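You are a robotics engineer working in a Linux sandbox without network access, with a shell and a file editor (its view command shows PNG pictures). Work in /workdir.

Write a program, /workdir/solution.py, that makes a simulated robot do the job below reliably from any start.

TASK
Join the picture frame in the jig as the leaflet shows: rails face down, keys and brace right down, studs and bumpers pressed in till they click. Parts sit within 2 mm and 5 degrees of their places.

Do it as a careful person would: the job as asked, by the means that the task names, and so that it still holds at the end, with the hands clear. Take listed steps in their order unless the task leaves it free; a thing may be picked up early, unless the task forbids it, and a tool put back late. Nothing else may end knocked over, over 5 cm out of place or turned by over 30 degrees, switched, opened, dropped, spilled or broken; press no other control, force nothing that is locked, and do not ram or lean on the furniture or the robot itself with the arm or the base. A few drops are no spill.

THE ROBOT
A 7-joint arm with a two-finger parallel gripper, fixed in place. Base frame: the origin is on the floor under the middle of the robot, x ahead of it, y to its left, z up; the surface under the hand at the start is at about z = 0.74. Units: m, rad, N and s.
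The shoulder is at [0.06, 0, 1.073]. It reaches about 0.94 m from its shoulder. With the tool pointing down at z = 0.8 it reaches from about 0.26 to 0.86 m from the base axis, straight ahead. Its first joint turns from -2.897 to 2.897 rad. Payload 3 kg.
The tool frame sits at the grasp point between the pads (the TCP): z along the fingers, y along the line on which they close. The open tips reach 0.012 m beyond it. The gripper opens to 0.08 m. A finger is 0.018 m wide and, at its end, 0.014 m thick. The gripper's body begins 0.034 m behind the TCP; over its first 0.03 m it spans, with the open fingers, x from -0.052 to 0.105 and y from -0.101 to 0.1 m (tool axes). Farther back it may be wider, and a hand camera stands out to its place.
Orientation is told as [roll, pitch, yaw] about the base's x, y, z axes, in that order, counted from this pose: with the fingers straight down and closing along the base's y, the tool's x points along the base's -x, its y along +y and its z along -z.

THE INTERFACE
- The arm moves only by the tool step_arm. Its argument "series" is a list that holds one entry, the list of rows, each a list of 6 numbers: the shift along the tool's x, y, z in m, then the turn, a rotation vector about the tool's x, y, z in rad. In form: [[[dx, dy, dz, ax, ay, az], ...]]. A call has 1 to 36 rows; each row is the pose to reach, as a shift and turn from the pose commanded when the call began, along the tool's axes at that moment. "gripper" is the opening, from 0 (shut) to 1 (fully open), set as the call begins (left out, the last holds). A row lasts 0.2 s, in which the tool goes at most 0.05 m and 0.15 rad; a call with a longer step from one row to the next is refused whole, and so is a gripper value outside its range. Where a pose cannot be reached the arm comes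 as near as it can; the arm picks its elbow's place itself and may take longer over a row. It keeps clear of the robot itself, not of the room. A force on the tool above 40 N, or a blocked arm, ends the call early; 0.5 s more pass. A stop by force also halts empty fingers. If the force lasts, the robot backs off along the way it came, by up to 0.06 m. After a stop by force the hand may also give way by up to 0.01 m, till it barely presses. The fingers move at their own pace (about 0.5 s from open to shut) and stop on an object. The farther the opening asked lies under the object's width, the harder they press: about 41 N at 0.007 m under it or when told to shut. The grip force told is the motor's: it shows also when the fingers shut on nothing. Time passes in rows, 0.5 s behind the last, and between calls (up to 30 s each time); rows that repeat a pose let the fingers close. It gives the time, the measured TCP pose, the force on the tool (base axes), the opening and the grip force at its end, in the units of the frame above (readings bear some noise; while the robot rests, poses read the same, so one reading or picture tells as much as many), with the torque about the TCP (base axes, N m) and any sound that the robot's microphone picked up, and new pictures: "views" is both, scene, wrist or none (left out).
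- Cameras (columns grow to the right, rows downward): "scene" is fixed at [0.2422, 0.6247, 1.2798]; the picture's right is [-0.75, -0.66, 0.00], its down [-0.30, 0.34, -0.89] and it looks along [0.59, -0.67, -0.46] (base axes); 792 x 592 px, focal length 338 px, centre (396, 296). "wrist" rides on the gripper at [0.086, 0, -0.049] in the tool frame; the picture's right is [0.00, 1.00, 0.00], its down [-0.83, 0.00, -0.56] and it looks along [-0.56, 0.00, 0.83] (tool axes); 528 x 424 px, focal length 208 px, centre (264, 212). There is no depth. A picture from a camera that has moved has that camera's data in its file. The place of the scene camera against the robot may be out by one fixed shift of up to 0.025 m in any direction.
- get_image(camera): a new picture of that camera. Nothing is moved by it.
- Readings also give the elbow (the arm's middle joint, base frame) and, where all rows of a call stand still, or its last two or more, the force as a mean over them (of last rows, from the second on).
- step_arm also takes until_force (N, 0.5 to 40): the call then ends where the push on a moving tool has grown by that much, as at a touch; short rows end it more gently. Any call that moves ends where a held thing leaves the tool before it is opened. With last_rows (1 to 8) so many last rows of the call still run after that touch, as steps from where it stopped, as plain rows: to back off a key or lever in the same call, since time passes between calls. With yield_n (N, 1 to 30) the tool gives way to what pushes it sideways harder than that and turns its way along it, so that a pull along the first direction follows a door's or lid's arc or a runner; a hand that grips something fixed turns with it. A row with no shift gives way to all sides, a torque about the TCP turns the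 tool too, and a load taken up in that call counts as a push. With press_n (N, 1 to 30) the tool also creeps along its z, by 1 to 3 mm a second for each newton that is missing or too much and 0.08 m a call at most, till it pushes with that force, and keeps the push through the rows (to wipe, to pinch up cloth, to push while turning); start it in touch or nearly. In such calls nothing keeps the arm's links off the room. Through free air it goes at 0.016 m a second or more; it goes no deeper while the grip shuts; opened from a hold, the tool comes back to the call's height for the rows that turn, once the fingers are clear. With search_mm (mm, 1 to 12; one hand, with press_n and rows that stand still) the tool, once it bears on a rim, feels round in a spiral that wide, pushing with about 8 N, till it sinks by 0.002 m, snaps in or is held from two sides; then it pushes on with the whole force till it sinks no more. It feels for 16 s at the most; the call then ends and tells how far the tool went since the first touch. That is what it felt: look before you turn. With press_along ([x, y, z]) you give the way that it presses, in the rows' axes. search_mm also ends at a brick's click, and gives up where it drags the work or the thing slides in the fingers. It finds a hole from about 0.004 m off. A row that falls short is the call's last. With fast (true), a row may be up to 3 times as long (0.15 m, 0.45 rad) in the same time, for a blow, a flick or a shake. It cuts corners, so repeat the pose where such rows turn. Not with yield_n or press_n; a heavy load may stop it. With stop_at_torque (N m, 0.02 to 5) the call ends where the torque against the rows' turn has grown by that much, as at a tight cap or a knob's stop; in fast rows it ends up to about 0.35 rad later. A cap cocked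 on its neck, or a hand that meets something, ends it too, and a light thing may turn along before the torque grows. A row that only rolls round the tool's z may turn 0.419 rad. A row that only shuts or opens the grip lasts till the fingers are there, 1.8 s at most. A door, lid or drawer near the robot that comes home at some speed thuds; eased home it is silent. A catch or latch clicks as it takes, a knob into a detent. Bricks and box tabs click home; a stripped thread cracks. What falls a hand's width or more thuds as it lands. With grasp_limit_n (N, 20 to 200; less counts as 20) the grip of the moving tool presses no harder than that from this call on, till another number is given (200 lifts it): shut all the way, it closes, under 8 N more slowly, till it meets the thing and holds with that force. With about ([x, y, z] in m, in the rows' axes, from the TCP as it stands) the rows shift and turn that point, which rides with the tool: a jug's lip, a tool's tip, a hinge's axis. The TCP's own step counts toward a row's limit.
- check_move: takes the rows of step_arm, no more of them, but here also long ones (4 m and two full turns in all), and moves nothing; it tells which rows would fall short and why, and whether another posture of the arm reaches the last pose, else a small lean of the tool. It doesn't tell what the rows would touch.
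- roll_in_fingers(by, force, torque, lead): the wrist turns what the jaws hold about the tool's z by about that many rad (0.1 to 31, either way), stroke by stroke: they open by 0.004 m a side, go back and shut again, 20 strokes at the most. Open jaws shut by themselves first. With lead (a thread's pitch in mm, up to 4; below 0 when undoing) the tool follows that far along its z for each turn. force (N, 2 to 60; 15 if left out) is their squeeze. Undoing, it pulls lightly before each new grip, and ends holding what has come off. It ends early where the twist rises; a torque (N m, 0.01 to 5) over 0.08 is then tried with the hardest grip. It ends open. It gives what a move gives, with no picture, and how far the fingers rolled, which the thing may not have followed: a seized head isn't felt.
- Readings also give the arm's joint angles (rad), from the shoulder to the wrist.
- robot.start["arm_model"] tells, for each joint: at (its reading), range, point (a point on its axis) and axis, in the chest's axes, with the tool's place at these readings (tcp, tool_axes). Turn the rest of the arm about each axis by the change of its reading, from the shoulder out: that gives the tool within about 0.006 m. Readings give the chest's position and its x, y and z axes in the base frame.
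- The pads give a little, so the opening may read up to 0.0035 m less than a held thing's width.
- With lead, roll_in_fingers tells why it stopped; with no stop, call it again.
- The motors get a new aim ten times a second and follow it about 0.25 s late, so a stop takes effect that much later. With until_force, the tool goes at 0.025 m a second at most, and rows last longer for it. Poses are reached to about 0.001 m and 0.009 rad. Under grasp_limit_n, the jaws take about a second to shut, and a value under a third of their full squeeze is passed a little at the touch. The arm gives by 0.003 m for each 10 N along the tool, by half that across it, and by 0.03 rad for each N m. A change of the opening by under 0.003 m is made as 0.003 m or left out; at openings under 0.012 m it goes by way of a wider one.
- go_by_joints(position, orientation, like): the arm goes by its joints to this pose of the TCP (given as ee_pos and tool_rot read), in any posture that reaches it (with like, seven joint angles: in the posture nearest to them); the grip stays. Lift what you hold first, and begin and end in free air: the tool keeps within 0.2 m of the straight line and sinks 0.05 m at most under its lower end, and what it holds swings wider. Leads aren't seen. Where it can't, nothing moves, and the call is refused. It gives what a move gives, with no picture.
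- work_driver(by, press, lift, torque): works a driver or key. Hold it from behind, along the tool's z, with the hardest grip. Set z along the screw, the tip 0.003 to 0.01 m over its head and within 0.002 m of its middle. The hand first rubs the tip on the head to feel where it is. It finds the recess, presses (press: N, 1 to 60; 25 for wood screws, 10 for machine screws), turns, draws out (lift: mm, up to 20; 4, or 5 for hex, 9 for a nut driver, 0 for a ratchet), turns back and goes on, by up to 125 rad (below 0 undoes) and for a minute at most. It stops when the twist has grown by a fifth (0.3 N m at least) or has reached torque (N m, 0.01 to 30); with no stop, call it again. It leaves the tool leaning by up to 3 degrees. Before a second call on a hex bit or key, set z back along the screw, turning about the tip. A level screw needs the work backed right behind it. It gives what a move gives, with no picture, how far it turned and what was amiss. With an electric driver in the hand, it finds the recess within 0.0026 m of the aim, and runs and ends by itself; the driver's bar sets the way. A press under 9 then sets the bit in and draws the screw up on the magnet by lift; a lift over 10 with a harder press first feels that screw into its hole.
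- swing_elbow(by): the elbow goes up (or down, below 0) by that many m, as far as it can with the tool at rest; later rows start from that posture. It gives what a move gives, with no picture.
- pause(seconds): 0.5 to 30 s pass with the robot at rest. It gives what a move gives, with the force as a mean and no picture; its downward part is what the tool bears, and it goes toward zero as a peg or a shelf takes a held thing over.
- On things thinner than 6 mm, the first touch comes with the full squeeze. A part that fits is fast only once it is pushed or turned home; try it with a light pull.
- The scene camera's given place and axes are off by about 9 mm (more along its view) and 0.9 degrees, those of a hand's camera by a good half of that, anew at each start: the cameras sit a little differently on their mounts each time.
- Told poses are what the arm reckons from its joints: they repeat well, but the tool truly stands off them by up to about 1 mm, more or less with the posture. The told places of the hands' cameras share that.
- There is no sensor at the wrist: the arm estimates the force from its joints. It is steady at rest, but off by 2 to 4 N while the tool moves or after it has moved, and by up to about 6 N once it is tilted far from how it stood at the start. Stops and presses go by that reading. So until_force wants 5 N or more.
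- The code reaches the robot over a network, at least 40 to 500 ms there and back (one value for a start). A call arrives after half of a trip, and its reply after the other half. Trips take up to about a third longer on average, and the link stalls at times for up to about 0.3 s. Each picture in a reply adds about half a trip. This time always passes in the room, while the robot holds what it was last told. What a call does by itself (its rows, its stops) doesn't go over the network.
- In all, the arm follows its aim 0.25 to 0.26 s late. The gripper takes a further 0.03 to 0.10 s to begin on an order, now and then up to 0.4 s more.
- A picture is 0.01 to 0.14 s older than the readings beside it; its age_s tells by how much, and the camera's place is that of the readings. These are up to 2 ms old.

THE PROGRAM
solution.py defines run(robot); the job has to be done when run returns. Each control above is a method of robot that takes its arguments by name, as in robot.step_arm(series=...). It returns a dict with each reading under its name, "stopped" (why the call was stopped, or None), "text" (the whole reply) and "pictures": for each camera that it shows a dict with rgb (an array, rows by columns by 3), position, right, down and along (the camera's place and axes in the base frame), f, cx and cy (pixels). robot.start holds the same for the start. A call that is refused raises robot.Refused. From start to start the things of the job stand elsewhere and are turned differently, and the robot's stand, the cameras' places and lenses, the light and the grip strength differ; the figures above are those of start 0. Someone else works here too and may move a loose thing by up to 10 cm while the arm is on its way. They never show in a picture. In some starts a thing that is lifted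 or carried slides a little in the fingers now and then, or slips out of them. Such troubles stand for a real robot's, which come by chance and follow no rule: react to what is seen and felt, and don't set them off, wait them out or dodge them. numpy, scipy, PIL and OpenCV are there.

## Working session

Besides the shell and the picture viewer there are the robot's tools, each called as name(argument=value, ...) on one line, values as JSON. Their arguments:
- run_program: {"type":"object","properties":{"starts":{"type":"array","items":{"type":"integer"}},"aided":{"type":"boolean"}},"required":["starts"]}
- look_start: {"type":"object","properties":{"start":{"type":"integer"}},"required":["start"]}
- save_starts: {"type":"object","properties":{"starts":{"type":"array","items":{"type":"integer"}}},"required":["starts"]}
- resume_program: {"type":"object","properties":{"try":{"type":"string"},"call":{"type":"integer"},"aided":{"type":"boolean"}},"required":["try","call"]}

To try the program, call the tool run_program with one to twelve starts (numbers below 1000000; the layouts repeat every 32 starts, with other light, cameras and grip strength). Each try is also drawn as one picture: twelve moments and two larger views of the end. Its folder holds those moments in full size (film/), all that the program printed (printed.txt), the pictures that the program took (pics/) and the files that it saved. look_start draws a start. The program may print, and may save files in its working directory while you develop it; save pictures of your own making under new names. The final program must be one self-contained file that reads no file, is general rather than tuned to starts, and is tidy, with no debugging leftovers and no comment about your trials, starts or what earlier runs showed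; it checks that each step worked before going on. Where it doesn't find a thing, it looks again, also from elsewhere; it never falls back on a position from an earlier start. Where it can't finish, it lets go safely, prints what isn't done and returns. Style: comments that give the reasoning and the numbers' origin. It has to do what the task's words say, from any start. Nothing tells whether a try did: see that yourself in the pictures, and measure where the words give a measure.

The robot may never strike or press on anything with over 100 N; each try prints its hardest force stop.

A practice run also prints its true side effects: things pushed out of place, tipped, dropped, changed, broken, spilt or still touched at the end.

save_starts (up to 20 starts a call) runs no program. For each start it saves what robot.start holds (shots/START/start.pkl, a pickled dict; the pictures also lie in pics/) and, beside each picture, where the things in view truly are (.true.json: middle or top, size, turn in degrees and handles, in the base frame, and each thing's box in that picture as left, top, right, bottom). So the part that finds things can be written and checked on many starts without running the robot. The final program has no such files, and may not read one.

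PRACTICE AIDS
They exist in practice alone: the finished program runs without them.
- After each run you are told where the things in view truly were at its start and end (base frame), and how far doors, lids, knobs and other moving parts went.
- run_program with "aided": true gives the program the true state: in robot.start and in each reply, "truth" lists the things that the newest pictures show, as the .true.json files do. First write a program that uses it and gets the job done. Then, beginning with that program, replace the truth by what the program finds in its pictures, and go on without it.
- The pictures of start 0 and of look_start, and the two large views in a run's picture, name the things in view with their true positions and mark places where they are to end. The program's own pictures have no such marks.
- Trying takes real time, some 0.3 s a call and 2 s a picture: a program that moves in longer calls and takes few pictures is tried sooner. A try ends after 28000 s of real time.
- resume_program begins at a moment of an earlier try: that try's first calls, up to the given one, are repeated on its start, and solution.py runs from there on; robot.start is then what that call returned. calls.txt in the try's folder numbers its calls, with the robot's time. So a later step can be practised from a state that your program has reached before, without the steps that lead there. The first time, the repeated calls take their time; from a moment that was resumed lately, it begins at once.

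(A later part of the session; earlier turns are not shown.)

```bash
cd /workdir && cat src/g_*.py
```

```text
# ---------------------------------------------------------------- the job

# Camera places (x, y) from which the board and the table around it are seen.
SURVEY = [(300, 40), (300, -150), (200, -260), (-200, -260), (-330, -140), (-330, 20)]
WIDE_SURVEY = [(0, -40), (450, -60), (450, -260), (0, -330), (-480, -260), (-480, -40), (170, 60), (-170, 60)]
TRIES = 14          # for each seat; turning a part over takes two or three


class Job:
    def __init__(self, robot):
        self.arm = Arm(robot)
        self.jig, self.seats, self.loose = Part("jig", np.eye(4)), all_seats(), []
        self.lost_at = None     # where a part was last known to be
        self.taken_at = None    # the tool's pose as it closed on the held part
        self.taken_for = None   # the seat that the held part is meant for
        self.blocked = []       # holds on the way to which the fingers met something

    # ------------------------------------------------------------ moving about

    def seated(self):
        return [seat.part for seat in self.seats if seat.part]

    def things(self, but=None):
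        return [part for part in [self.jig] + self.seated() + self.loose if part is not but]

    def outline(self, opening):
        """Points over the hand and what it holds, in the tool's frame."""
        arm = self.arm
        finger = FINGER[::3] + (0, max(arm.opening, opening or 0) / 2, 0)
        load = [apply(arm.load[1], arm.load[0].points)] if arm.load else []
        return np.vstack([HAND_BODY, finger, finger * (1, -1, 1)] + load)

    def go(self, goal, opening=None, **options):
        """Up, across and down, no higher than it takes to pass over everything, so that a part
        that slips has little way to fall."""
        arm, relief, points = self.arm, Relief(self.things()), self.outline(opening)
        here = arm.tool
        # A long way also clears whatever may have been put on the board unseen.
        floor = 28 if apart(here, goal) > 25 else TABLE_Z
        for height in range(int(min(here[2, 3], goal[2, 3])), 240, 6):
            ends = [raised(T, max(height - T[2, 3], 0)) for T in (here, goal)]
            sweep = np.vstack([apply(T, points) for T in ends[:1] + arm.line(*ends, 8.0, 0.06)])
            if sweep[:, 2].min() > floor and relief.clears(sweep, 5, 5) and not near_leaflet(sweep, 0):
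                break
        way = [T for T, end in zip(ends, (here, goal)) if T[2, 3] > end[2, 3] + 1]
        # A move that begins under load ends off by as much as the arm gave, so it is repeated.
        for goals in (way + [goal], [goal]):
            arrived = arm.move(*goals, opening=opening, **options)
            self.check_load()
            if not arrived:
                break
            if np.linalg.norm((arm.tool - goal)[:3, 3]) < 4:
                return
        raise Mishap(f"the arm fell short ({arm.stopped})")

    def look_down(self, point, height, yaw, opening=None):
        """A view from `height` above a point, or from as much higher as the hand needs."""
        arm, relief = self.arm, Relief(self.things())
        # What is out of reach is seen aslant, and then has to lie between the fingers.
        for yaw in (yaw, arm.bearing(point)):
            x, y = point[:2] - 8 * np.array([np.cos(yaw), np.sin(yaw)])
            tool = arm.camera_at(x, y, point[2] + height, yaw)
            if apart(tool @ arm.mount, pose(x, y)) < 0.6 * height:
                break
        points = apply(tool, self.outline(opening))
        self.go(raised(tool, max(np.max(relief.height(points, 5) + 6 - points[:, 2]), 0)), opening, look=True)
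        return arm.view()

    def feel(self, goal, force, step=2.0):
        """Goes slowly toward a pose till the push grows by `force`.  Returns how far above it
        the tool has stopped."""
        self.arm.move(goal, step=step, until_force=force)
        self.check_load()
        return self.arm.tool[2, 3] - goal[2, 3]

    def check_load(self):
        arm = self.arm
        if arm.load and ("left the tool" in arm.stopped or arm.opening < 4):
            self.lost_at, arm.load = apply(arm.tool @ arm.load[1], arm.load[0].middle), None
            raise Mishap("the part slipped out of the fingers")

    def rise(self):
        """Goes up clear of everything, empty-handed, and sets the elbow right."""
        arm = self.arm
        if arm.tool[2, 3] < 70:
            arm.move(raised(arm.tool, 80 - arm.tool[2, 3]))
        x, y = arm.tool[:2, 3]
        if arm.elbow_astray():
            self.go(hand(np.clip(x, -300, 300), np.clip(y, -60, 0), 150, arm.bearing((x, y))))
            arm.raise_elbow()

    # ------------------------------------------------------------ finding

    def missing(self):
        names = [seat.name for seat in self.seats if not seat.part]
        for part in self.loose:
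            if part.name in names:
                names.remove(part.name)
        return names

    def look_round(self, places):
        views = []
        for x, y in places:
            self.go(self.arm.camera_at(x, y, 270, PI / 2, 0.25), 80, look=True)
            views.append(self.arm.view())
        return views

    def survey(self, views):
        self.loose += find_parts(views, self.missing(), self.things())

    def get_bearings(self):
        """Finds the jig, the board and the parts."""
        arm = self.arm
        # A right fit explains nine tenths of the edges; one that sits on wrong edges, about half.
        for least in (0.85, 0.8, 0.75, 0.7):
            find_jig(arm)
            arm.raise_elbow()
            if calibrate(arm, least):
                break
        else:
            raise Stuck("the jig's corners are not to be made out")
        save_state(self)  #D
        views = self.look_round(SURVEY)
        board = find_board(views)
        # The board's far edges are good to some 7 mm only, so a small difference means nothing.
        if np.hypot(*board[:2, 3]) < 14 and abs(heading(board)) < 0.035:
            self.survey(views)
        else:
            arm.base = inv(board) @ arm.base
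            self.shift_jig(inv(board))
            save_state(self)  #D

    def shift_jig(self, T):
        change = T @ inv(self.jig.pose)
        for thing in [self.jig] + self.seats + self.seated():
            thing.pose = change @ thing.pose

    def check_jig(self, view):
        """The jig is loose too: if its corners are not where they were, it is looked for."""
        T, found = fit_jig(self.jig.pose, view, self.seated())
        if found is None or (found > 0.5 and apart(T, self.jig.pose) < 2.6):
            return
        for shift in (0, 100, -100):
            view = self.look_down(self.jig.middle + (shift, -80, 0), 240, PI / 2)
            score, T = match_corners(view, (-350, -300, 350, 300), 0, 2.0)
            T, found = fit_jig(T, view, self.seated())
            if score > 0.3 and found and found > 0.5:
                if apart(T, self.jig.pose) < 1.5 and abs(heading(inv(T) @ self.jig.pose)) < 0.012:
                    return
                self.shift_jig(T)
                raise Mishap("the jig has moved")
        raise Stuck("the jig is no longer to be seen")

    def find(self, seat):
        """The loose parts for a seat, the nearest first.  One that got lost is looked for at once, as it
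        may lie in the way: first round where it was, then everywhere."""
        def parts():
            return [part for part in self.loose if part.name == seat.name]

        if self.lost_at is not None:
            (x, y, _), self.lost_at = self.lost_at, None
            self.survey(self.look_round([(x, min(y, 60) - 70), (x + 30, min(y, 60) + 20)]))
            if not parts() and np.hypot(*(seat.spot[:2] - (x, y))) < 30 and seat.tries % 3:
                # Stuck halfway into its seat, a part shows only in a close look.
                self.loose.append(Part(seat.name, raised(seat.pose, 8)))
        if not parts():
            # It may have been mistaken for another part, now and then even in a close look.
            self.loose = [part for part in self.loose if part.seen_close and seat.tries % 3]
            self.survey(self.look_round(SURVEY))
        if not parts():
            self.survey(self.look_round(WIDE_SURVEY))
        if not parts():
            raise Mishap(f"no {seat.name} is to be seen")
        return sorted(parts(), key=lambda part: apart(part.pose, seat.pose))

    def relocate(self, part, views, reach):
        """Corrects a loose part's pose from close views; one that is gone is forgotten."""
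        x, y, _ = part.middle
        relief = Relief([thing for thing in self.things(part) if thing.shape.long])
        # Parts that look alike from afar are told apart now.
        alike = next((names for names in (LONG_RAILS, ("key", "stud")) if part.name in names), [part.name])
        names = [name for name in alike if any(seat.name == name and not seat.part for seat in self.seats)]
        if part.shape.long:
            seen = locate_bar(names, x, y, heading(part.pose), views, relief, reach)
        else:
            seen = locate_small(names, x, y, views, relief, reach)
        note("relocate", part.name, part.middle, "->", seen.name, seen.middle, np.degrees(heading(seen.pose)), "up %.3f" % seen.pose[2, 2], seen.score)  #D
        if seen.score < (0.3 if seen.name == "stud" else 0.42):
            self.loose.remove(part)
            self.lost_at = part.middle
            raise Mishap(f"the {part.name} is not where it was")
        name = part.name
        for other in self.loose:
            if other.name == seen.name != name and name in LONG_RAILS:
                other.name, other.shape = name, part.shape
        vars(part).update(vars(seen), seen_close=True)
        if seen.name != name:
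            raise Mishap(f"what looked like a {name} is a {seen.name}")

    # ------------------------------------------------------------ taking and holding

    def choose_hold(self, part, seat):
        """The best hold on a part, or None, and whether it leads straight to the seat."""
        planner = Planner(self.arm, self.things(part), self.blocked)
        hold = planner.direct(part, seat)
        direct, hold = hold is not None, hold or planner.indirect(part)
        if hold: note("hold", part.name, "direct" if direct else "indirect", twist(hold.held)[:3], "yaw", np.degrees(self.arm.wrist_yaw(hold.tool)), "tilt", np.degrees(np.arcsin(hold.tool[2, 0])), "open", hold.opening, "cost", hold.cost)  #D
        return hold, direct

    def push_free(self, part):
        """Pushes a part that can't be taken where it lies away from its neighbours."""
        arm, plan = self.arm, Planner(self.arm, self.things(part)).push(part)
        if plan is None:
            self.blocked = []
            raise Mishap(f"there is no room or reach for taking the {part.name}")
        tool, shift, moved = plan
        note("push", part.name, tool[:3, 3], shift)  #D
        self.go(raised(tool, 30), 0)
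        if self.feel(tool, 8, 2.5) < 2:
            self.feel(pose(*shift) @ tool, 12, 3.0)
            part.pose = moved.pose
        arm.move(raised(arm.tool, 40), step=10)

    def take(self, parts, seat):
        """Picks up one of some parts, or sets one free.  Returns whether the hand now holds a
        part that can go straight to the seat."""
        arm = self.arm
        for part in parts:
            if hold := self.choose_hold(part, seat)[0]:
                break
        else:
            part = parts[seat.tries % len(parts)]
        top = np.r_[part.middle[:2], apply(part.pose, part.shape.vertices)[:, 2].max()]
        # Long parts are seen from higher up and from over their end, to get them in whole.
        yaw, long = yaw_of(hold.tool) if hold else arm.bearing(top), part.shape.long
        back = (part.shape.high[0] - 22) * long * np.array([np.cos(yaw), np.sin(yaw), 0])
        views = [self.look_down(top - back, 150 if long else 95, yaw, 80)]
        self.relocate(part, views, 8)
        hold = self.choose_hold(part, seat)[0]
        if hold is None:
            self.push_free(part)
            return False
        # The last look is from right over the hold.
        self.go(raised(hold.tool, 30), look=True)
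        self.relocate(part, views + [arm.view()], 3)
        hold, direct = self.choose_hold(part, seat)
        if hold is None:
            self.push_free(part)
            return False
        above = raised(hold.tool, top[2] + 6 + tip_drop(0.6) - hold.tool[2, 3])
        arm.move(arm.tool, opening=hold.opening)
        self.go(above, rest=1)
        if self.feel(hold.tool, 8, 2.5) > 2.5:
            self.blocked.append(hold.tool)
            arm.move(above)
            raise Mishap(f"the fingers met something beside the {part.name}")
        arm.move(arm.tool, opening=0, rest=3)
        note("grip", arm.opening, hold.width, arm.reply["gripper_force"], twist(inv(hold.tool) @ arm.tool))  #D
        if not (-4.5 < arm.opening - hold.width < 2 if hold.sure else 9 < arm.opening < hold.width + 2):
            self.let_go(hold.opening)
            raise Mishap(f"the fingers missed the {part.name}")
        # Closing has centred and squared the part; the rest follows from the hand's true pose.
        off = twist(inv(arm.tool) @ hold.tool) * (1, 0, 1, 0, 1, 0)
        arm.load, self.taken_at, self.taken_for = (part.shape, untwist(off) @ hold.held), arm.tool, seat
        self.loose.remove(part)
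        arm.move(raised(arm.tool, 12), step=6, look=direct)
        self.check_load()
        if direct:
            self.check_hold(part.name, arm.view())
        return direct

    def let_go(self, opening):
        arm = self.arm
        arm.load = None
        arm.move(arm.tool, opening=opening, rest=3)
        arm.move(raised(arm.tool, 25), step=10)

    def check_hold(self, name, view):
        """Sees whether the held part has slid between the pads, and if so where it is now."""
        shape, held = self.arm.load
        T, score = locate_held(name, held, view)
        change = twist(pose(z=-5) @ T @ inv(held) @ pose(z=5))  #D
        note("in hand", name, score, change[:3], np.degrees(change[3:]), true_hold(self.arm, name))  #D
        self.arm.load = shape, T

    def lay_down(self):
        """Lays the held part on free board, so that it can be taken afresh."""
        arm, held, seat = self.arm, self.arm.load[1], self.taken_for
        stop = Planner(arm, self.things()).rest_stop(seat.name, held, arm.opening, seat, arm.tool[:2, 3])
        tool, laid = stop or (self.taken_at, self.taken_at @ held)
        note("lay down", seat.name, stop is not None, tool[:3, 3], np.degrees(arm.wrist_yaw(tool)), np.degrees(np.arcsin(tool[2, 0])))  #D
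        self.go(raised(tool, 12))
        self.feel(raised(tool, -0.3), 6, 1.5)
        self.let_go(arm.opening + (14 if stop else 6))
        self.loose.append(Part(seat.name, laid))

    # ------------------------------------------------------------ fitting

    def orient(self, seat):
        """Chooses among the ways in which a symmetric part can go into its seat."""
        arm, (shape, held) = self.arm, self.arm.load
        # A part that sits deeper in the fingers than planned is let go a little higher.
        way = Planner(arm, self.things()).delivery(seat.name, held, arm.opening + 1, raised(seat.entry, 2.2))
        if way is None:
            raise Mishap(f"held so, the {seat.name} can't be brought to its place")
        arm.load = shape, held @ inv(way[1])

    def aim(self, target, proud):
        """The tool's pose that brings the held part `proud` mm over a place."""
        return raised(target, proud) @ inv(self.arm.load[1])

    def hover(self, target, proud):
        """Brings the held part exactly over a place.  The joints stick within a millimetre of
        their aim, so the move is repeated with what is left of the error."""
        arm, goal, corners = self.arm, self.aim(target, proud), self.arm.load[0].vertices
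        self.go(raised(goal, 6))
        for lift in (2.5, 0, 0, 0, 0):
            arm.move(raised(goal, lift), step=2, rest=1)
            self.check_load()
            error = apply(arm.tool @ arm.load[1], corners) - apply(target, corners)
            note("  hover", lift, np.hypot(*error.T[:2]).max())  #D
            if not lift and np.hypot(*error.T[:2]).max() < 0.35:
                break

    def measure_rails(self, view, near):
        """Corrects the poses of the seated rails from their edges near a point."""
        self.check_jig(view)
        for seat in self.seats[:4]:
            shape, T = seat.part.shape, seat.part.pose
            close = np.linalg.norm(apply(T, shape.points) - near, axis=1) < 45
            # Two mitres meet in one line, which tells nothing of either.
            x, y = np.abs(shape.points[:, 0]), shape.points[:, 1]
            close &= np.abs(x + y + 13.5 - shape.high[0]) > 0.5
            # The wider search is for a rail that has been pushed about in the jig.
            T, found, count = max((fit_edges(shape, T, [view], (0.8, 0.8, 0.02, 1e-4, 1e-4, 0.003), reaches, select=close)
                                   for reaches in ((3, 2, 1.5), (7, 4, 2, 1.5))), key=lambda fit: round(fit[1], 1))
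            if count > 8:
                note("  rail", seat.name, twist(inv(seat.pose) @ T)[:2], 1e3 * twist(inv(seat.pose) @ T)[5], found, count)  #D
            if count > 8 and found > 0.5:
                seat.part.pose = T
            elif count > 15 and found < 0.3:
                raise Mishap(f"the {seat.name} is not to be made out in the jig")

    def place_of(self, seat):
        """A seat as it truly lies, from the rails that form it."""
        if seat.name == "brace":
            near, far = (apply(rail.part.pose, (0, 7, 0)) for rail in self.seats[:2])
            return flat(*(near + far)[:2] / 2, FRAME_Z, np.arctan2(*(far - near)[1::-1]))
        rails = [rail for rail in self.seats[:4] if np.min(np.linalg.norm(
            apply(rail.pose, rail.part.shape.points)[:, :2] - seat.pose[:2, 3], axis=1)) < 8]
        moved = [twist(inv(seat.pose) @ rail.part.pose @ inv(rail.pose) @ seat.pose) for rail in rails]
        note("  place", *[m[:2] for m in moved])  #D
        return seat.pose @ untwist(np.mean(moved, 0) * (1, 1, 0, 0, 0, 1))

    def fit_rail(self, seat):
        arm = self.arm
        self.go(self.aim(seat.pose, 27), look=True)
        self.check_hold(seat.name, arm.view())
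        self.check_jig(arm.view())
        # A short rail comes down outside its place, clear of the mitres, to just over the jig's
        # corners.  Sliding inward, its mitres then set the long rails right.
        outside = seat.pose @ pose(y=-4 if seat.name == "short rail" else 0)
        self.go(self.aim(outside, 27), rest=1)
        if self.feel(self.aim(outside, 11.5), 8) < 2:
            self.feel(self.aim(seat.pose, 11.5), 10, 1.0)
            self.feel(self.aim(seat.pose, -1.5), 10, 1.5)
        note("rail at", twist(inv(seat.pose) @ arm.tool @ arm.load[1]), arm.reply["contact_force"])  #D
        if (arm.tool @ arm.load[1])[2, 3] > FRAME_Z + seat.proud:
            raise Mishap(f"the {seat.name} caught on its way down")
        self.let_go(arm.opening + 8)

    def search_in(self, entry):
        """Lowers a small part into its hole, feeling round for it if need be.  Returns how far
        above `entry` the tool has stayed."""
        arm = self.arm
        if self.feel(entry, 7, 1.0) > 1.5:
            arm.run([arm.tool] * 3, press_n=8, search_mm=3, press_along=(-arm.tool[2, :3]).tolist())
            self.check_load()
            note("searched", arm.tool[2, 3] - entry[2, 3], (arm.tool - entry)[:2, 3], arm.stopped[:40])  #D
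        return arm.tool[2, 3] - entry[2, 3]

    def ease_in(self, entry):
        """The same for the brace, which has to enter two pockets at once.

        The pads keep it level against some 0.25 N m only.  The 8 N of the robot's own search
        would tip one end in and wedge it, so it is rubbed round with half of that.
        """
        arm, count = self.arm, np.arange(97)
        push = float(np.clip(arm.reply["contact_force"][2] + 3.5, 2, 8))
        # A spiral out to 2.5 mm whose turns lie 0.5 mm apart, less than the play in the pockets.
        spiral = 0.25 * np.sqrt(count) * np.exp(3.2j * np.sqrt(count))
        left = self.feel(entry, 5, 1.0)
        for first in range(0, 96, 12):
            # On top of the rails it is 12 mm above `entry`.
            if left < 8:
                break
            steps = spiral[first + 1:first + 13] - spiral[first]
            arm.run([pose(step.real, step.imag) @ arm.tool for step in steps], press_n=push,
                    press_along=(-arm.tool[2, :3]).tolist())
            self.check_load()
            left = arm.tool[2, 3] - entry[2, 3]
            note("searched", left, (arm.tool - entry)[:2, 3])  #D
        return self.feel(raised(arm.tool, -left), 7, 1.0) if 1.5 < left < 8 else left

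    def fit_inlay(self, seat):
        """Sets a key, the brace, a stud or a bumper well into its place and lets it go."""
        arm, depth = self.arm, 9 if SHAPES[seat.name].round else 14
        if seat.name == "brace":
            self.go(self.aim(seat.pose, depth + 12), look=True)
            view = arm.view()
        else:
            view = self.look_down(seat.spot, 85, yaw_of(self.aim(seat.pose, 0)))
            self.measure_rails(view, seat.spot)
            if seat.tries > 1 and sits(seat, view):
                seat.in_doubt = True
                raise Mishap(f"there is a {seat.name} in that place already")
        self.check_hold(seat.name, view)
        target = self.place_of(seat)
        self.hover(target, depth + 1.5)
        entry = self.aim(target, seat.proud)
        if seat.name != "brace":
            tips = entry[2, 3] - tip_drop(np.arcsin(entry[2, 0]))
            entry = raised(entry, np.clip(FRAME_Z + 1 - tips, 0, 2.2))
        left = self.ease_in(entry) if seat.name == "brace" else self.search_in(entry)
        note("left", seat.name, left, twist(inv(entry) @ arm.tool)[:2], true_hold(self.arm, seat.name))  #D
        if left > 1.5:
            arm.move(raised(arm.tool, 20), step=5, look=True)
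            self.check_load()
            self.check_hold(seat.name, arm.view())
            raise Mishap(f"the {seat.name} did not find its way in")
        self.let_go(arm.opening + 6)

    def press(self, seat):
        """Presses a part home with the shut fingertips, a stud or bumper till it clicks.
        Returns whether it is down."""
        arm, clicks = self.arm, SHAPES[seat.name].round
        tool = hand(*seat.spot[:2], seat.pose[2, 3] + TIP, heading(self.jig.pose) + PI / 2)
        self.go(raised(tool, seat.proud + 11), 0)
        height = self.feel(raised(tool, -3), 6, 1.5) - 3
        note("touch", height)  #D
        # Higher up lies something that is not in its place; lower down the place is empty.
        if not -2.2 < height < seat.proud + 4:
            return False
        # Pressing straight down, the arm also pushes away from its base with a third of the force,
        # which would shift the rails in the jig and twist the keys.  A lean of 10 degrees cancels that.
        bearing = arm.bearing(seat.spot)
        along = -np.array([0.18 * np.cos(bearing), 0.18 * np.sin(bearing), 0.984]) @ tool[:3, :3]
        # The told height is good to half a millimetre: a harder press is for what is surely proud.
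        for force in (24, 30, 30) if clicks else (15, 30):
            if not arm.clicked if clicks else height > (0.3 if force < 20 else 0.7):
                arm.run([arm.tool] * 10, press_n=force, press_along=along.tolist())
                height = arm.tool[2, 3] - tool[2, 3]
                note("pressed", force, height, arm.reply["contact_force"], arm.clicked)  #D
        arm.move(raised(arm.tool, 30), step=6)
        return height < (1.6 if clicks and arm.clicked else 1)

    def look_at_seat(self, seat):
        return self.look_down(seat.spot, 100, heading(self.jig.pose) + PI / 2, 80)

    def fill(self, seat):
        """One try at getting a part into its seat."""
        arm = self.arm
        again, seat.in_doubt = seat.in_doubt and sits(seat, self.look_at_seat(seat)), False
        if not again:
            parts = self.find(seat)
            if seat.name == "brace":
                for spot in apply(seat.pose, [(-65, 0, 0), (65, 0, 0)]):
                    self.measure_rails(self.look_down(spot, 85, heading(seat.pose), 80), spot)
            if not self.take(parts, seat):
                return
            self.orient(seat)
            arm.clicked = False
            (self.fit_rail if "rail" in seat.name else self.fit_inlay)(seat)
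        seat.part, spot = Part(seat.name, seat.pose), seat.spot
        try:
            down, view = self.press(seat), self.look_at_seat(seat)
            self.check_jig(view)
            if not (sits(seat, view) and down):
                raise Mishap(f"the {seat.name} does not sit right")
        except Mishap:
            seat.part, seat.in_doubt, self.lost_at = None, not again, spot
            raise
        self.lost_at, self.blocked = None, []

    def inspect(self):
        """Looks over the whole frame, and closely at what seems amiss.  A seat whose part has
        gone counts as empty again."""
        views = [self.look_down(apply(self.jig.pose, (x, -65, FRAME_Z)), 150,
                                heading(self.jig.pose) + PI / 2, 80) for x in (-55, 55)]
        self.check_jig(views[1])
        for seat in self.seats:
            if seat.part and not sits(seat, views[int(apply(inv(self.jig.pose), seat.spot)[0] > 0)]):
                if not sits(seat, self.look_at_seat(seat)):
                    seat.part, self.lost_at = None, seat.spot
                    raise Mishap(f"the {seat.name} is no longer in its place")

    def work(self):
        arm = self.arm
        if not resumed(self):  #D
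            self.get_bearings()
        for _ in range(80):
            seat = next((seat for seat in self.seats if not seat.part), None)
            try:
                checkpoint(self)  #D
                if seat:
                    seat.tries += 1
                    if seat.tries > TRIES:
                        raise Stuck(f"the {seat.name} would not go in")
                if arm.load:
                    self.lay_down()
                self.rise()
                # Repeated trouble may come from a part that was fitted before.
                if not seat or seat.tries % 4 == 0:
                    self.inspect()
                if not seat:
                    return
                self.fill(seat)
            except Mishap as mishap:
                note("MISHAP", mishap)  #D
                print(f"Trying again: {mishap}.")
        raise Stuck("too much has gone wrong")

    def withdraw(self):
        """Sets down what is held and takes the hand away."""
        arm = self.arm
        if arm.load:
            self.go(raised(self.taken_at, 12))
            self.feel(self.taken_at, 6)
            self.let_go(arm.opening + 6)
        arm.move(raised(arm.tool, max(150 - arm.tool[2, 3], 1)))


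def run(robot):
    job = Job(robot)
    try:
        job.work()
    except (Stuck, Mishap) as trouble:
        print(f"Giving up: {trouble}.  Not done:", ", ".join(s.name for s in job.seats if not s.part))
    try:
        job.withdraw()
    except Mishap as mishap:
        print(f"The hand could not withdraw: {mishap}.")
```

```bash
cd /workdir && cat src/f_*.py && cat t_push.py && cat src/dev.py
```

```text
# ---------------------------------------------------------------- choosing a hold

class Seat:
    """Where a part belongs.  It is let go `proud` mm above that, and then pressed home."""

    def __init__(self, name, T, proud):
        self.name, self.pose, self.proud = name, T, proud
        self.part, self.tries = None, 0
        self.in_doubt = False       # a part was let go here, but not found to sit right

    @property
    def entry(self):
        return raised(self.pose, self.proud)

    @property
    def spot(self):
        return np.r_[self.pose[:2, 3], FRAME_Z]


def all_seats():
    """The seats in the leaflet's order; the rail with two holes lies toward the reader."""
    return ([Seat("bottom rail", flat(0, -71.5, FRAME_Z, 0), 6),
             Seat("plain rail", flat(0, 71.5, FRAME_Z, PI), 6)]
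            + [Seat("short rail", flat(101.5 * side, 0, FRAME_Z, side * PI / 2), 6) for side in (-1, 1)]
            + [Seat("key", flat(99 * sx, 69 * sy, FRAME_Z, -sx * sy * PI / 4), 8) for sx, sy in CORNER_SIGNS]
            + [Seat("brace", flat(0, 0, FRAME_Z, PI / 2), 2)]
            + [Seat("stud", flat(101.5 * side, 0, FRAME_Z + 16, 0), 4) for side in (-1, 1)]
            + [Seat("bumper", flat(62 * side, -71.5, FRAME_Z + 11.6, 0), 4) for side in (-1, 1)])


def sits(seat, view):
    """Whether a view shows the seat's part in its place."""
    def shown(material, points):
        uv = view.project(apply(seat.pose, points) + shifts_within(3, 0.5)[:, None])
        u, v = np.int32(uv.clip(0, view.size - 1)).T
        return view.colour(material)[v, u].mean(0)

    shape = SHAPES[seat.name]
    if seat.name == "key":
        # Only its top shows: yellow there, and not in the notches at its waist.
        score = np.max(shown("yellow", [(x, y, 0) for x in (-8, -5, 5, 8) for y in (-2.5, 2.5)])
                       - shown("yellow", [(x, y, 0) for x in (-2, 2) for y in (-6, 6)]))
        note("SEATED", seat.name, np.zeros(3), score)  #D
        return score > 0.7
    if shape.long:
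        # Its neighbours hide its sides, so it is told by the outline of its top.
        T, score, _ = fit_edges(shape, seat.pose, [view], (1.5, 1.5, 0.1, 1e-4, 1e-4, 0.01), (6, 3, 2, 1.5))
        score *= shown("wood", [(x, y, 0) for x in (-40, -25, 25, 40) for y in (-6, 6)]).max()
    else:
        part = best_fit([(seat.name, seat.pose)], [view], 3)
        T, score = part.pose, part.score
    off = twist(inv(seat.pose) @ T)
    note("SEATED", seat.name, off[:3], np.degrees(off[3:]), score)  #D
    return score > 0.35 and np.hypot(*off[:2]) < 3.5 and abs(off[5]) < 0.06


def symmetries(name):
    if SHAPES[name].round:
        return [flat(0, 0, 0, k * PI / 12) for k in range(24)]
    if "rail" in name:
        return [np.eye(4)]
    return [over @ flat(0, 0, 0, turn) for turn in (0, PI)
            for over in (np.eye(4), pose(z=-14, turn=(PI, 0, 0)))]


class Hold:
    """A pose of the tool for taking a part, with the opening on the way down.  One that is not
    `sure` may turn the part as the fingers close, and serves only to lay it elsewhere."""

    def __init__(self, part, tool, width, cost, sure):
        self.tool, self.width, self.cost, self.sure, self.opening = tool, width, cost, sure, None
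        self.held = inv(tool) @ part.pose


def tip_drop(tilt):
    """How far the fingers' lowest corner lies under the TCP."""
    return TIP * np.cos(tilt) + 9 * abs(np.sin(tilt))


def bar_holds(part):
    """Across a rail or the brace; off-centre, tilted or rolled only for room or reach."""
    brace, half = part.name == "brace", part.shape.high[0]
    width = 22 if brace else 27
    # The brace is held shallow so that it can enter its pockets while held.
    grips = [(6.5, 0, 0), (11, 0, 0.5)] if brace else [(11, 0, 0)]
    grips += [(min(11, -part.shape.low[2] - 1.3 - (width / 2 + 18) * np.sin(roll)), side * roll, 4 + 15 * roll)
              for roll in (0.14, 0.2, 0.26) for side in (-1, 1)]
    for offset in np.arange(-60, 61, 10):
        # The pads stay clear of the mitres and of the pocket in the middle of a long rail.
        if abs(offset) > half - (30 if brace else 40) or (half > 100 and abs(offset) < 16):
            continue
        for yaw, tilt, (depth, roll, extra) in itertools.product((0, PI), (0, 0.25, -0.25, 0.5, -0.45, 0.7), grips):
            if not roll or abs(tilt) < 0.3:
                tool = pose(offset, 0, -depth, (roll, 0, 0)) @ hand(0, 0, tip_drop(tilt), yaw, tilt)
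                yield Hold(part, part.pose @ tool, width, abs(offset) / 40 + 5 * abs(tilt) + extra, not roll)


def small_holds(part, ground):
    """Holds on a key, stud or bumper.  One that lies is taken with the hand tilted by about
    45 degrees, so that tilting the other way brings it upright."""
    T, shape = part.pose, part.shape
    points, axis = apply(T, shape.vertices), T[:3, 2]
    standing, low = abs(axis[2]) > 0.7, max(points[:, 2].min(), ground) + 1.5
    # Each way of closing the fingers, and whether it leaves the part's pose in them certain.
    if standing and shape.round:
        ways = [(k * PI / 12, True) for k in range(12)]
        low = max(low, points[:, 2].max() - 9) if axis[2] > 0 else low
    elif standing:
        ways = [(heading(T) + turn, turn == 0) for turn in (0, 0.3, -0.3, PI / 2)]
        low = points[:, 2].max() - 6.5
    else:
        across = np.arctan2(axis[1], axis[0]) + PI / 2
        ways = [(across + turn, turn == 0) for turn in np.arange(12) * PI / 12]
    for (way, sure), flip in itertools.product(ways, (-PI / 2, PI / 2)):
        closing, along = (np.array([np.cos(a), np.sin(a)]) for a in (way, way + flip))
        span = points[:, :2] @ closing
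        grips = [(tilt, 0) for tilt in (0, 0.35, -0.35, -0.52, 0.6, 0.79, 0.87)]
        for tilt, offset in (grips if sure else grips[:3]) + [(0, d) for d in (3, -3, 6, -6)]:
            aim = part.middle
            if shape.round and not standing and abs(closing @ axis[:2]) < 0.7:
                # With a tilt it is held near its top, so that the pin stands out beyond the pads.
                aim = apply(T, (0, 0, -2 if abs(tilt) > 0.5 else -7))
            tool = hand(0, 0, low + tip_drop(tilt), way + flip, tilt)
            tool[:2, 3] = ((span.max() + span.min()) / 2 * closing + (aim[:2] @ along + offset) * along
                           - 3.3 * tool[:2, 2])
            cost = abs(offset) / 3 + abs(tilt) * (0.5 if sure and axis[2] < 0.7 else 6)
            if not sure:
                cost += 1 + np.ptp(span) / 10 + 3 * abs(np.sin(2 * (way - ways[0][0])))
            yield Hold(part, tool, np.ptp(span), cost, sure and not offset)


class Planner:
    """Finds poses of the hand that touch nothing and that the arm reaches."""

    def __init__(self, arm, others, blocked=()):
        self.arm, self.others, self.relief, self.blocked = arm, others, Relief(others), blocked

    def has_failed(self, tool):
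        """Whether the fingers have met something unseen in about this pose."""
        return any(apart(tool, other) < 8 and abs(tool[:3, 1] @ other[:3, 1]) > 0.97 for other in self.blocked)

    def strain(self, tool):
        """A cost for poses that are near the arm's limits or near the leaflet, which may shift."""
        return (3 * ramp(self.arm.stretch(tool), STRETCH - 16, STRETCH)
                + 0.15 * abs(self.arm.wrist_yaw(tool) - 0.3)
                + 1.5 * near_leaflet(apply(tool, HAND_BODY), 100))

    def picks(self, part):
        """The holds for which there is room, the best first."""
        relief, found = Relief(self.others + [part]), []
        ground = min(self.relief.height(part.middle), part.middle[2] - 5)
        for hold in bar_holds(part) if part.shape.long else small_holds(part, ground):
            if (self.arm.stretch(hold.tool) > STRETCH or self.has_failed(hold.tool)
                    or not self.relief.room(hold.tool, hold.width + 1)):
                continue
            room, play = max((relief.room(hold.tool, hold.width + 2 * play), play) for play in (2, 3, 4.5, 7))
            if room:
                hold.opening = hold.width + 2 * play
                hold.cost += 4 / room + self.strain(hold.tool)
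                found.append(hold)
        return sorted(found, key=lambda hold: hold.cost)

    def delivery(self, name, held, width, target):
        """The best (cost, symmetry) for bringing a held part to a target, or None."""
        options = []
        for symmetry in symmetries(name):
            tool = target @ symmetry @ inv(held)
            if tool[2, 2] < -0.48 and abs(tool[2, 1]) < 0.15:
                room = self.relief.room(tool, width + 6)
                if room:
                    # Tilted toward the robot or sideways, the wrist stays well bent.
                    bearing = self.arm.bearing(tool[:3, 3])
                    outward = tool[:2, 2] @ (np.cos(bearing), np.sin(bearing))
                    cost = 2 / room + self.strain(tool) + 3 * max(outward, 0) + 2 * (1 + tool[2, 2])
                    options.append((cost, tool, symmetry))
        for cost, tool, symmetry in sorted(options, key=lambda option: option[0]):
            if self.arm.reaches(tool):
                return cost, symmetry
        return None

    def direct(self, part, seat):
        """The best hold with which a part can go straight to its seat, or None."""
        best, least = None, np.inf
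        for hold in self.picks(part):
            if hold.cost > least:
                break
            way = hold.sure and self.delivery(part.name, hold.held, hold.width, seat.entry)
            if way and hold.cost + way[0] < least and self.arm.reaches(hold.tool):
                best, least = hold, hold.cost + way[0]
        return best

    def settled_tilt(self, name, held):
        """The hand's tilt at which a held part is nearest to a way of resting, and how far off
        that is: flat, or for studs and bumpers lying or on their pins."""
        def off(tilt):
            upright = np.clip((hand(0, 0, 0, 0, tilt) @ held)[2, 2], -1, 1)
            if SHAPES[name].round:
                return min(np.arcsin(abs(upright)), np.arccos(upright) + 0.04)
            return np.arccos(abs(upright))

        tilt = min(np.arange(-26, 44) * 0.02, key=lambda tilt: off(tilt) + 0.1 * abs(tilt))
        return tilt, off(tilt)

    def rest_stop(self, name, held, width, seat, near):
        """A pose of the tool for laying a held part on free board, from where it can go on."""
        tilt, shape = self.settled_tilt(name, held)[0], SHAPES[name]
        spots = [(side * x, y) for side in (-1, 1) for x in (200, 250, 300, 350) for y in (-20, 30, 80)]
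        spots += [(x, -230) for x in (-250, -150, 0, 150, 250)]
        for x, y in sorted(spots, key=lambda s: np.hypot(s[0] - near[0], s[1] - near[1]) + 300 * (s[1] < -99)):
            ground = self.relief.height(np.array([x, y]))
            if ground > 0 or self.relief.height(np.array([x, y]), 28) > ground:
                continue
            for yaw in sorted(np.arange(8) * PI / 4, key=lambda a: abs(wrap(a - PI / 2))):
                tool = hand(0, 0, 0, yaw, tilt)
                points = apply(tool @ held, shape.vertices)
                z = ground + max(0.3 - points[:, 2].min(), 1.5 + tip_drop(tilt))
                tool[:3, 3] = *((x, y) - apply(tool @ held, shape.middle)[:2]), z
                T = tool @ held
                if shape.round and T[2, 2] < 0.9:
                    laid = resting(name, x, y, ground, np.arctan2(-T[1, 2], -T[0, 2]), LYING)
                else:
                    laid = resting(name, x, y, ground, heading(T), UPRIGHT)
                under = self.relief.height(apply(laid, shape.points), 5)
                if (np.all(under == ground) and self.relief.room(tool, width + 14) >= 3
                        and self.arm.reaches(tool) and self.direct(Part(name, laid), seat)):
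                    return tool, laid
        return None

    def indirect(self, part):
        """The best hold for first laying a part down elsewhere or another way up, or None."""
        holds = self.picks(part)
        for hold in holds:
            hold.cost += 6 * self.settled_tilt(part.name, hold.held)[1]
        for hold in sorted(holds, key=lambda hold: hold.cost):
            if self.arm.reaches(hold.tool):
                return hold
        return None

    def push(self, part):
        """The shortest push with the shut fingers that brings a part to where it can be taken:
        the tool's first pose and the shift, or None."""
        shape, relief = part.shape, Relief(self.others + [part])
        points = apply(part.pose, shape.points)
        under, across = points[:, 2].min(), np.arctan2(*part.pose[1::-1, 2]) + PI / 2
        # A bar goes straight only along or across itself; a stud or bumper that lies would roll.
        angles = heading(part.pose) + np.arange(4) * PI / 2 if shape.long else sorted(
            np.arange(24) * PI / 12, key=lambda angle: abs(np.cos(angle - across)))
        for distance, angle in itertools.product((20, 35, 50, 80), angles):
            way = np.array([np.cos(angle), np.sin(angle), 0])
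            path = np.arange(4, distance + 1, 4)[:, None] * way
            if self.relief.height(points + path[:, None]).max() > under + 2:
                continue
            moved = Part(part.name, pose(*path[-1]) @ part.pose)
            moved.pose = raised(moved.pose, self.relief.height(points + path[-1]).max() - under)
            behind = part.middle + way * (((points - part.middle) @ way).min() - 12)
            for yaw, lift in itertools.product((angle, angle + PI), (2.5, 6)):
                tool = hand(*behind[:2], under + lift + TIP, yaw)
                if (relief.room(tool, 0) and all(self.relief.room(pose(*p) @ tool, 0) for p in path)
                        and self.arm.reaches(tool) and self.indirect(moved)):
                    return tool, path[-1], moved
        return None
from off import *
run,call=sys.argv[1],int(sys.argv[2])
arm,L,st,view=load(run); d=pickle.loads(pickle.load(open(f'runs/{run}/ck.pkl','rb'))[call])
arm.reply=L[call-1][2]
loose=[Part(*p) for p in d['loose']]; seats=all_seats()
fixed=[Part('jig',np.eye(4))]+[Part(s.name,T) for s,T in zip(seats,d['seats']) if T is not None]
seat=next(s for s,T in zip(seats,d['seats']) if T is None)
for p in loose:
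    if p.name==seat.name:
        pl=Planner(arm,fixed+[q for q in loose if q is not p]); t=time.time()
        h=pl.indirect(p); r=pl.push(p); print(p.middle.round(),h and h.cost,r and (r[0][:3,3].round(),r[1].round()),time.time()-t)


# ---- development harness
import pickle as _pickle, time as _time, traceback as _tb
STD = {'stopped','text','time_s','ee_pos','tool_rot','contact_force','ft_torque','grip_width','gripper_force','joint angles','elbow',"joints allow a turn about the tool's z of",'chest position','chest axes','pictures','truth','mean force'}
_LOG = []
_F = [None]
def _fmt(a):
    if isinstance(a, np.ndarray): return np.array2string(a, precision=2, suppress_small=True, max_line_width=300, separator=' ')
    if isinstance(a, (float, np.floating)): return '%.2f' % a
    if isinstance(a, list): return '[' + ' '.join(_fmt(b) for b in a) + ']'
    return str(a)
def note(*a):
    s = '#%d ' % (len(_LOG) + _BASE[0]) + ' '.join(_fmt(x) for x in a)
    if _F[0]: _F[0].write(s + '\n'); _F[0].flush()
    else: print(s)
class _Rec:
    def __init__(s, r):
        s._r = r; s.start = {**(RESUME[2] if RESUME else {}), **{k: v for k, v in r.start.items() if k != 'pictures' or not RESUME}}; s.Refused = r.Refused
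    def __getattr__(s, n):
        f = getattr(s._r, n)
        def g(**k):
            r = f(**k); d = dict(r)
            d['pictures'] = {c: {**p, 'rgb': cv2.imencode('.png', p['rgb'])[1]} for c, p in (r.get('pictures') or {}).items()}
            _LOG.append((n, k, d)); return r
        return g
def save_state(job):
    a = job.arm; _pickle.dump((a.base, a.mount_error, a.told_mount, a.grey, [], a.finger_error), open('state.pkl', 'wb'))
_CK = {}
def checkpoint(job):
    a = job.arm
    _CK[len(_LOG) + _BASE[0]] = _pickle.dumps(dict(arm={k: v for k, v in vars(a).items() if k not in ('robot', 'reply', 'load')},
        load=a.load and (next(n for n, s in SHAPES.items() if s is a.load[0]), a.load[1]),
        loose=[(p.name, p.pose) for p in job.loose], seats=[s.part and s.part.pose for s in job.seats], lost_at=job.lost_at, jig=job.jig.pose, taken_for=job.taken_for and job.seats.index(job.taken_for), taken_at=job.taken_at))
    note('checkpoint')
_BASE = [0]
RESUME = None
def resumed(job):
    if not RESUME: return False
    d = _pickle.loads(RESUME[1]); vars(job.arm).update(d['arm']); _BASE[0] = RESUME[0]
    job.arm.load = d['load'] and (SHAPES[d['load'][0]], d['load'][1])
    job.loose = [Part(*p) for p in d['loose']]; job.lost_at, job.taken_at = d['lost_at'], d['taken_at']
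    job.shift_jig(d['jig']); job.taken_for = None if d['taken_for'] is None else job.seats[d['taken_for']]
    for s, T in zip(job.seats, d['seats']): s.part = None if T is None else Part(s.name, T)
    return True
_NM = {'key': 'dovetail key', 'brace': 'pine brace', 'stud': 'hanging stud', 'bumper': 'rubber bumper'}
def true_hold(arm, name):
    out = []
    for t in arm.reply.get('truth', []):
        if t['name'] == _NM.get(name, name) and arm.reply.get('pictures'):
            T = arm.tool @ arm.load[1]
            d = arm.tool[:3, :3].T @ (apply(arm.base, 1e3 * np.array(t['centre'])) - apply(T, arm.load[0].middle))
            if np.linalg.norm(d) < 25: out += ['TRUE', d.round(1), 'tilt', t['tilt'], 'vs', int(round(np.degrees(np.arccos(np.clip(T[2, 2], -1, 1)))))]
    return out
_run = run
def run(robot):
    _F[0] = open('notes.txt', 'w'); t = _time.process_time()
    try: _run(_Rec(robot))
    except Exception: note(_tb.format_exc()); print(_tb.format_exc()[-600:])
    finally:
        note('cpu', _time.process_time() - t)
        _pickle.dump((dict(robot.start), _LOG), open('log.pkl', 'wb')); _pickle.dump(_CK, open('ck.pkl', 'wb'))
```

```bash
cd /workdir && ls runs/020_start49 && grep -n "" runs/020_start49/notes.txt | sed -n '/#19[0-9]/,$p' | cut -c1-220 | head -90
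```

```text
calls.txt
ck.pkl
film
film.png
log.pkl
notes.txt
pics
printed.txt
solution.py
state.pkl
453:#190   run 3 [  0.03 -20.28  64.32] -> [  0.65 -20.1   64.22] [-0.30 0.90 0.00] 26.90 {}  []
454:#191   run 1 [ 0.  0. 58.] -> [-0.28  0.26 58.75] [0.70 0.40 0.90] 0.00 {'gripper': 0.0}  []
455:#192   run 12 [ 0.  0. 42.] -> [-0.41 -0.13 44.85] [1.70 0.80 1.60] 0.00 {'until_force': 6} stopped in row 12: the force on the tool changed b []
456:#192 touch -0.15
457:#193   run 6 [-0.41 -0.13 74.85] -> [ 0.28 -0.75 74.74] [0.30 0.80 -2.50] 0.00 {}  []
458:#194   run 5 [-2.06 81.71 82.22] -> [-2.36 81.92 82.26] [-0.70 -1.20 0.90] 80.00 {'gripper': 1.0}  []
459:#194   jig [0. 0.] 0.00 0.00 0
460:#194 SEATED brace [ 1.23 -1.02  0.03] [-0.   -0.   -0.03] 1.00
461:#194 checkpoint
462:#194 hold stud indirect [7.  0.  5.7] yaw 29.61 tilt 0.00 open 24.60 cost 1.37
463:#195   run 8 [192.53 -46.24  59.9 ] -> [192.99 -45.92  59.72] [0.90 -0.90 -0.30] 80.00 {'gripper': 1.0}  []
464:#195   fit stu 0.68 -0.0, stu 0.20 1.0, stu 0.09 -1.0, stu 0.38 -0.0, stu 0.14 -0.0, stu 0.10 0.0,
465:#195 relocate stud [ 219.58 -123.37    7.88] -> stud [ 218.31 -123.21    7.9 ] -69.20 up -0.000 0.68
466:#195 hold stud direct [4.58 0.   7.27] yaw 35.64 tilt -29.79 open 24.60 cost 2.31
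467:#196   run 7 [ 223.09 -134.15   46.48] -> [ 222.8  -134.3    45.72] [0.20 1.60 1.30] 80.00 {}  []
468:#196   fit stu 0.65 -0.0, stu 0.63 -0.0, stu 0.25 0.0, stu 0.32 -0.0, stu 0.25 -0.0, stu 0.22 0.0,
469:#196 relocate stud [ 218.31 -123.21    7.9 ] -> stud [ 218.31 -123.19    8.21] -69.50 up -0.001 0.65
470:#196 hold stud direct [ 4.58 -0.    7.27] yaw 35.04 tilt -29.79 open 24.60 cost 2.31
471:#197   run 1 [ 222.8  -134.3    45.72] -> [ 222.8  -134.3    45.82] [0.40 1.80 1.30] 24.60 {'gripper': 0.30749999992329935}  []
472:#198   run 2 [ 222.98 -134.18   36.67] -> [ 223.16 -134.5    36.73] [0.70 1.20 1.50] 24.60 {}  []
473:#199   run 8 [ 222.98 -134.18   16.79] -> [ 222.97 -133.97   17.83] [-0.50 1.50 2.40] 24.60 {'until_force': 8}  []
474:#200   run 4 [ 222.97 -133.97   17.83] -> [ 222.97 -133.97   17.83] [-0.30 1.20 2.10] 14.40 {'gripper': 0.0}  []
475:#200 grip 14.40 15.60 40.80 [-0.68 -0.07 -0.8   0.   -0.    0.01]
476:#201   run 5 [ 222.97 -133.97   29.83] -> [ 223.03 -133.91   29.63] [-0.20 1.90 0.00] 14.40 {}  []
477:#201   held [0.55 0.84 0.84] 1
478:#201 in hand stud 0.84 [-0.39 -0.07 -0.68] [ 0.   -0.01 -0.  ] [TRUE [ 0.8 -0.8 -0.2] tilt 90 vs 90]
479:#202   run 19 [-179.9   -23.13   67.22] -> [ 183.83 -122.71   54.09] [0.60 0.30 0.90] 0.00 {} stopped in row 3: the held thing left the tool; th []
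480:#202 MISHAP the part slipped out of the fingers
481:#202 checkpoint
482:#203   run 1 [ 183.83 -122.71   80.  ] -> [ 184.02 -122.68   79.89] [0.70 1.40 -1.00] 0.00 {}  []
483:#204   run 9 [184.02 -60.   150.  ] -> [183.62 -60.73 149.69] [0.70 0.00 0.30] 0.00 {}  []
484:#205   run 5 [ 176.04 -108.7   198.61] -> [ 175.77 -107.95  199.14] [1.90 0.50 -0.30] 79.70 {'gripper': 1.0}  []
485:#206   run 5 [206.04 -18.7  198.61] -> [205.97 -18.59 198.29] [0.10 -1.00 1.40] 79.70 {'gripper': 1.0}  []
486:#206   fit stu 0.25 -1.0, stu 0.27 1.0, stu 0.32 0.0, stu 0.32 -0.0, stu 0.26 0.0, stu 0.17 -0.0,
487:#206   fit stu 0.60 0.0, stu 0.61 0.0, stu 0.60 0.0, stu 0.43 -1.0, stu 0.27 1.0, stu 0.34 -0.0,
488:#206   fit stu -0.10 1.0, stu -0.15 -0.0, stu -0.11 -0.0, stu -0.12 0.0, stu -0.07 -0.0, stu -0.16 0.0,
489:#206 found stud [265.81 -59.11   7.65] -162.64 up 0.00 0.61 True
490:#207   run 7 [291.76  21.    68.81] -> [292.23  21.38  69.09] [0.40 -0.10 0.50] 79.70 {'gripper': 1.0}  []
491:#207   fit stu 0.72 -0.0, stu 0.46 -1.0, stu 0.32 1.0, stu 0.30 0.0, stu 0.42 -0.0, stu 0.29 0.0,
492:#207 relocate stud [272.56 -58.45  12.29] -> stud [266.   -59.16   7.76] 23.66 up -0.000 0.72
493:#207 MISHAP there is no room or reach for taking the stud
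494:#207 checkpoint
495:#208   run 1 [292.23  21.38  80.  ] -> [292.08  21.36  79.69] [-0.40 0.00 -0.50] 79.70 {}  []
496:#209   run 3 [284.41  20.48  59.79] -> [284.59  20.    60.38] [0.10 -1.00 0.60] 79.70 {'gripper': 1.0}  []
497:#209   fit stu 0.76 0.0, stu 0.40 -1.0, stu 0.29 0.0, stu 0.37 1.0, stu 0.36 -0.0, stu 0.41 -0.0,
498:#209 relocate stud [266.   -59.16   7.76] -> stud [265.92 -59.23   7.82] -156.21 up 0.000 0.76
499:#209 MISHAP there is no room or reach for taking the stud
500:#209 checkpoint
501:#210   run 1 [284.59  20.    80.  ] -> [285.21  20.32  79.28] [-0.20 0.10 -0.20] 79.70 {}  []
502:#211   run 11 [-57.06  16.71 132.22] -> [-57.84  16.61 133.42] [1.00 -0.30 0.80] 79.70 {'gripper': 1.0}  []
503:#212   run 5 [ 52.94  16.71 132.22] -> [ 53.04  16.54 131.91] [0.40 -0.10 0.20] 79.70 {'gripper': 1.0}  []
504:#212   jig [ 0.56 -0.34] 0.31 0.98 58
505:#212 SEATED bottom rail [0.71 0.37 0.06] [ 0.   -0.   -0.27] 0.88
506:#212 SEATED plain rail [-0.74 -0.61  0.01] [-0.   -0.    0.19] 0.95
507:#212 SEATED short rail [-0.23  0.46  0.  ] [-0.   -0.   -0.09] 0.92
508:#212 SEATED short rail [ 0.36 -0.85  0.02] [-0.   -0.    0.01] 0.94
509:#212 SEATED key [0. 0. 0.] 1.00
510:#212 SEATED key [0. 0. 0.] 1.00
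511:#212 SEATED key [0. 0. 0.] 0.95
512:#212 SEATED key [0. 0. 0.] 1.00
513:#212 SEATED brace [ 0.88 -0.97  0.01] [-0.   -0.   -0.04] 1.00
514:#213   run 9 [284.2   20.54  59.68] -> [284.3   20.57  59.08] [1.10 0.50 -0.90] 79.70 {'gripper': 1.0}  []
515:#213   fit stu 0.76 0.0, stu 0.44 -1.0, stu 0.38 -0.0, stu 0.33 1.0, stu 0.40 -0.0, stu 0.37 -0.0,
516:#213 relocate stud [265.81 -59.11   7.65] -> stud [265.98 -59.38   7.83] -156.11 up 0.000 0.76
517:#213 MISHAP there is no room or reach for taking the stud
518:#213 checkpoint
519:#214   run 1 [284.3   20.57  80.  ] -> [284.15  19.97  79.48] [0.70 -0.20 0.80] 79.70 {}  []
520:#215   run 3 [284.39  20.26  59.86] -> [284.37  20.64  60.58] [1.50 -0.40 0.40] 79.70 {'gripper': 1.0}  []
521:#215   fit stu 0.73 0.0, stu 0.40 -1.0, stu 0.34 -0.0, stu 0.34 1.0, stu 0.30 -0.0, stu 0.20 0.0,
522:#215 relocate stud [265.98 -59.38   7.83] -> stud [266.11 -59.6    7.8 ] -155.99 up 0.000 0.73
523:#215 MISHAP there is no room or reach for taking the stud
524:#215 checkpoint
525:#216   run 1 [284.37  20.64  80.  ] -> [284.15  20.68  78.87] [0.80 0.60 -0.80] 79.70 {}  []
526:#217   run 3 [284.33  20.41  59.85] -> [284.52  20.35  60.98] [0.60 0.80 0.90] 79.70 {'gripper': 1.0}  []
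527:#217   fit stu 0.78 0.0, stu 0.31 -1.0, stu 0.34 0.0, stu 0.43 -0.0, stu 0.25 0.0, stu 0.23 1.0,
528:#217 relocate stud [265.92 -59.23   7.82] -> stud [266.16 -59.27   7.89] -156.20 up 0.000 0.78
529:#217 MISHAP there is no room or reach for taking the stud
530:#217 checkpoint
531:#218   run 1 [284.52  20.35  80.  ] -> [284.08  20.19  78.88] [-0.10 0.20 -0.90] 79.70 {}  []
532:#219   run 3 [284.59  20.36  59.91] -> [284.86  20.14  60.78] [0.20 0.20 0.40] 79.70 {'gripper': 1.0}  []
533:#219   fit stu 0.75 0.0, stu 0.42 -1.0, stu 0.26 1.0, stu 0.32 0.0, stu 0.26 0.0, stu 0.35 -0.0,
534:#219 relocate stud [266.16 -59.27   7.89] -> stud [266.02 -59.41   7.83] -156.25 up 0.000 0.75
535:#219 MISHAP there is no room or reach for taking the stud
536:#219 checkpoint
537:#220   run 1 [284.86  20.14  80.  ] -> [285.21  20.46  79.48] [1.20 0.60 0.10] 79.70 {}  []
538:#221   run 11 [-57.06  16.71 132.22] -> [-57.26  17.75 132.73] [1.00 0.00 1.60] 79.70 {'gripper': 1.0}  []
539:#222   run 5 [ 52.94  16.71 132.22] -> [ 52.83  16.75 131.81] [0.40 -0.20 0.20] 79.70 {'gripper': 1.0}  []
540:#222   jig [ 0.33 -0.27] 0.19 0.98 58
541:#222 SEATED bottom rail [0.75 0.2  0.05] [ 0.   -0.   -0.25] 0.87
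542:#222 SEATED plain rail [-0.9  -0.2   0.01] [-0.   -0.    0.14] 0.95
```

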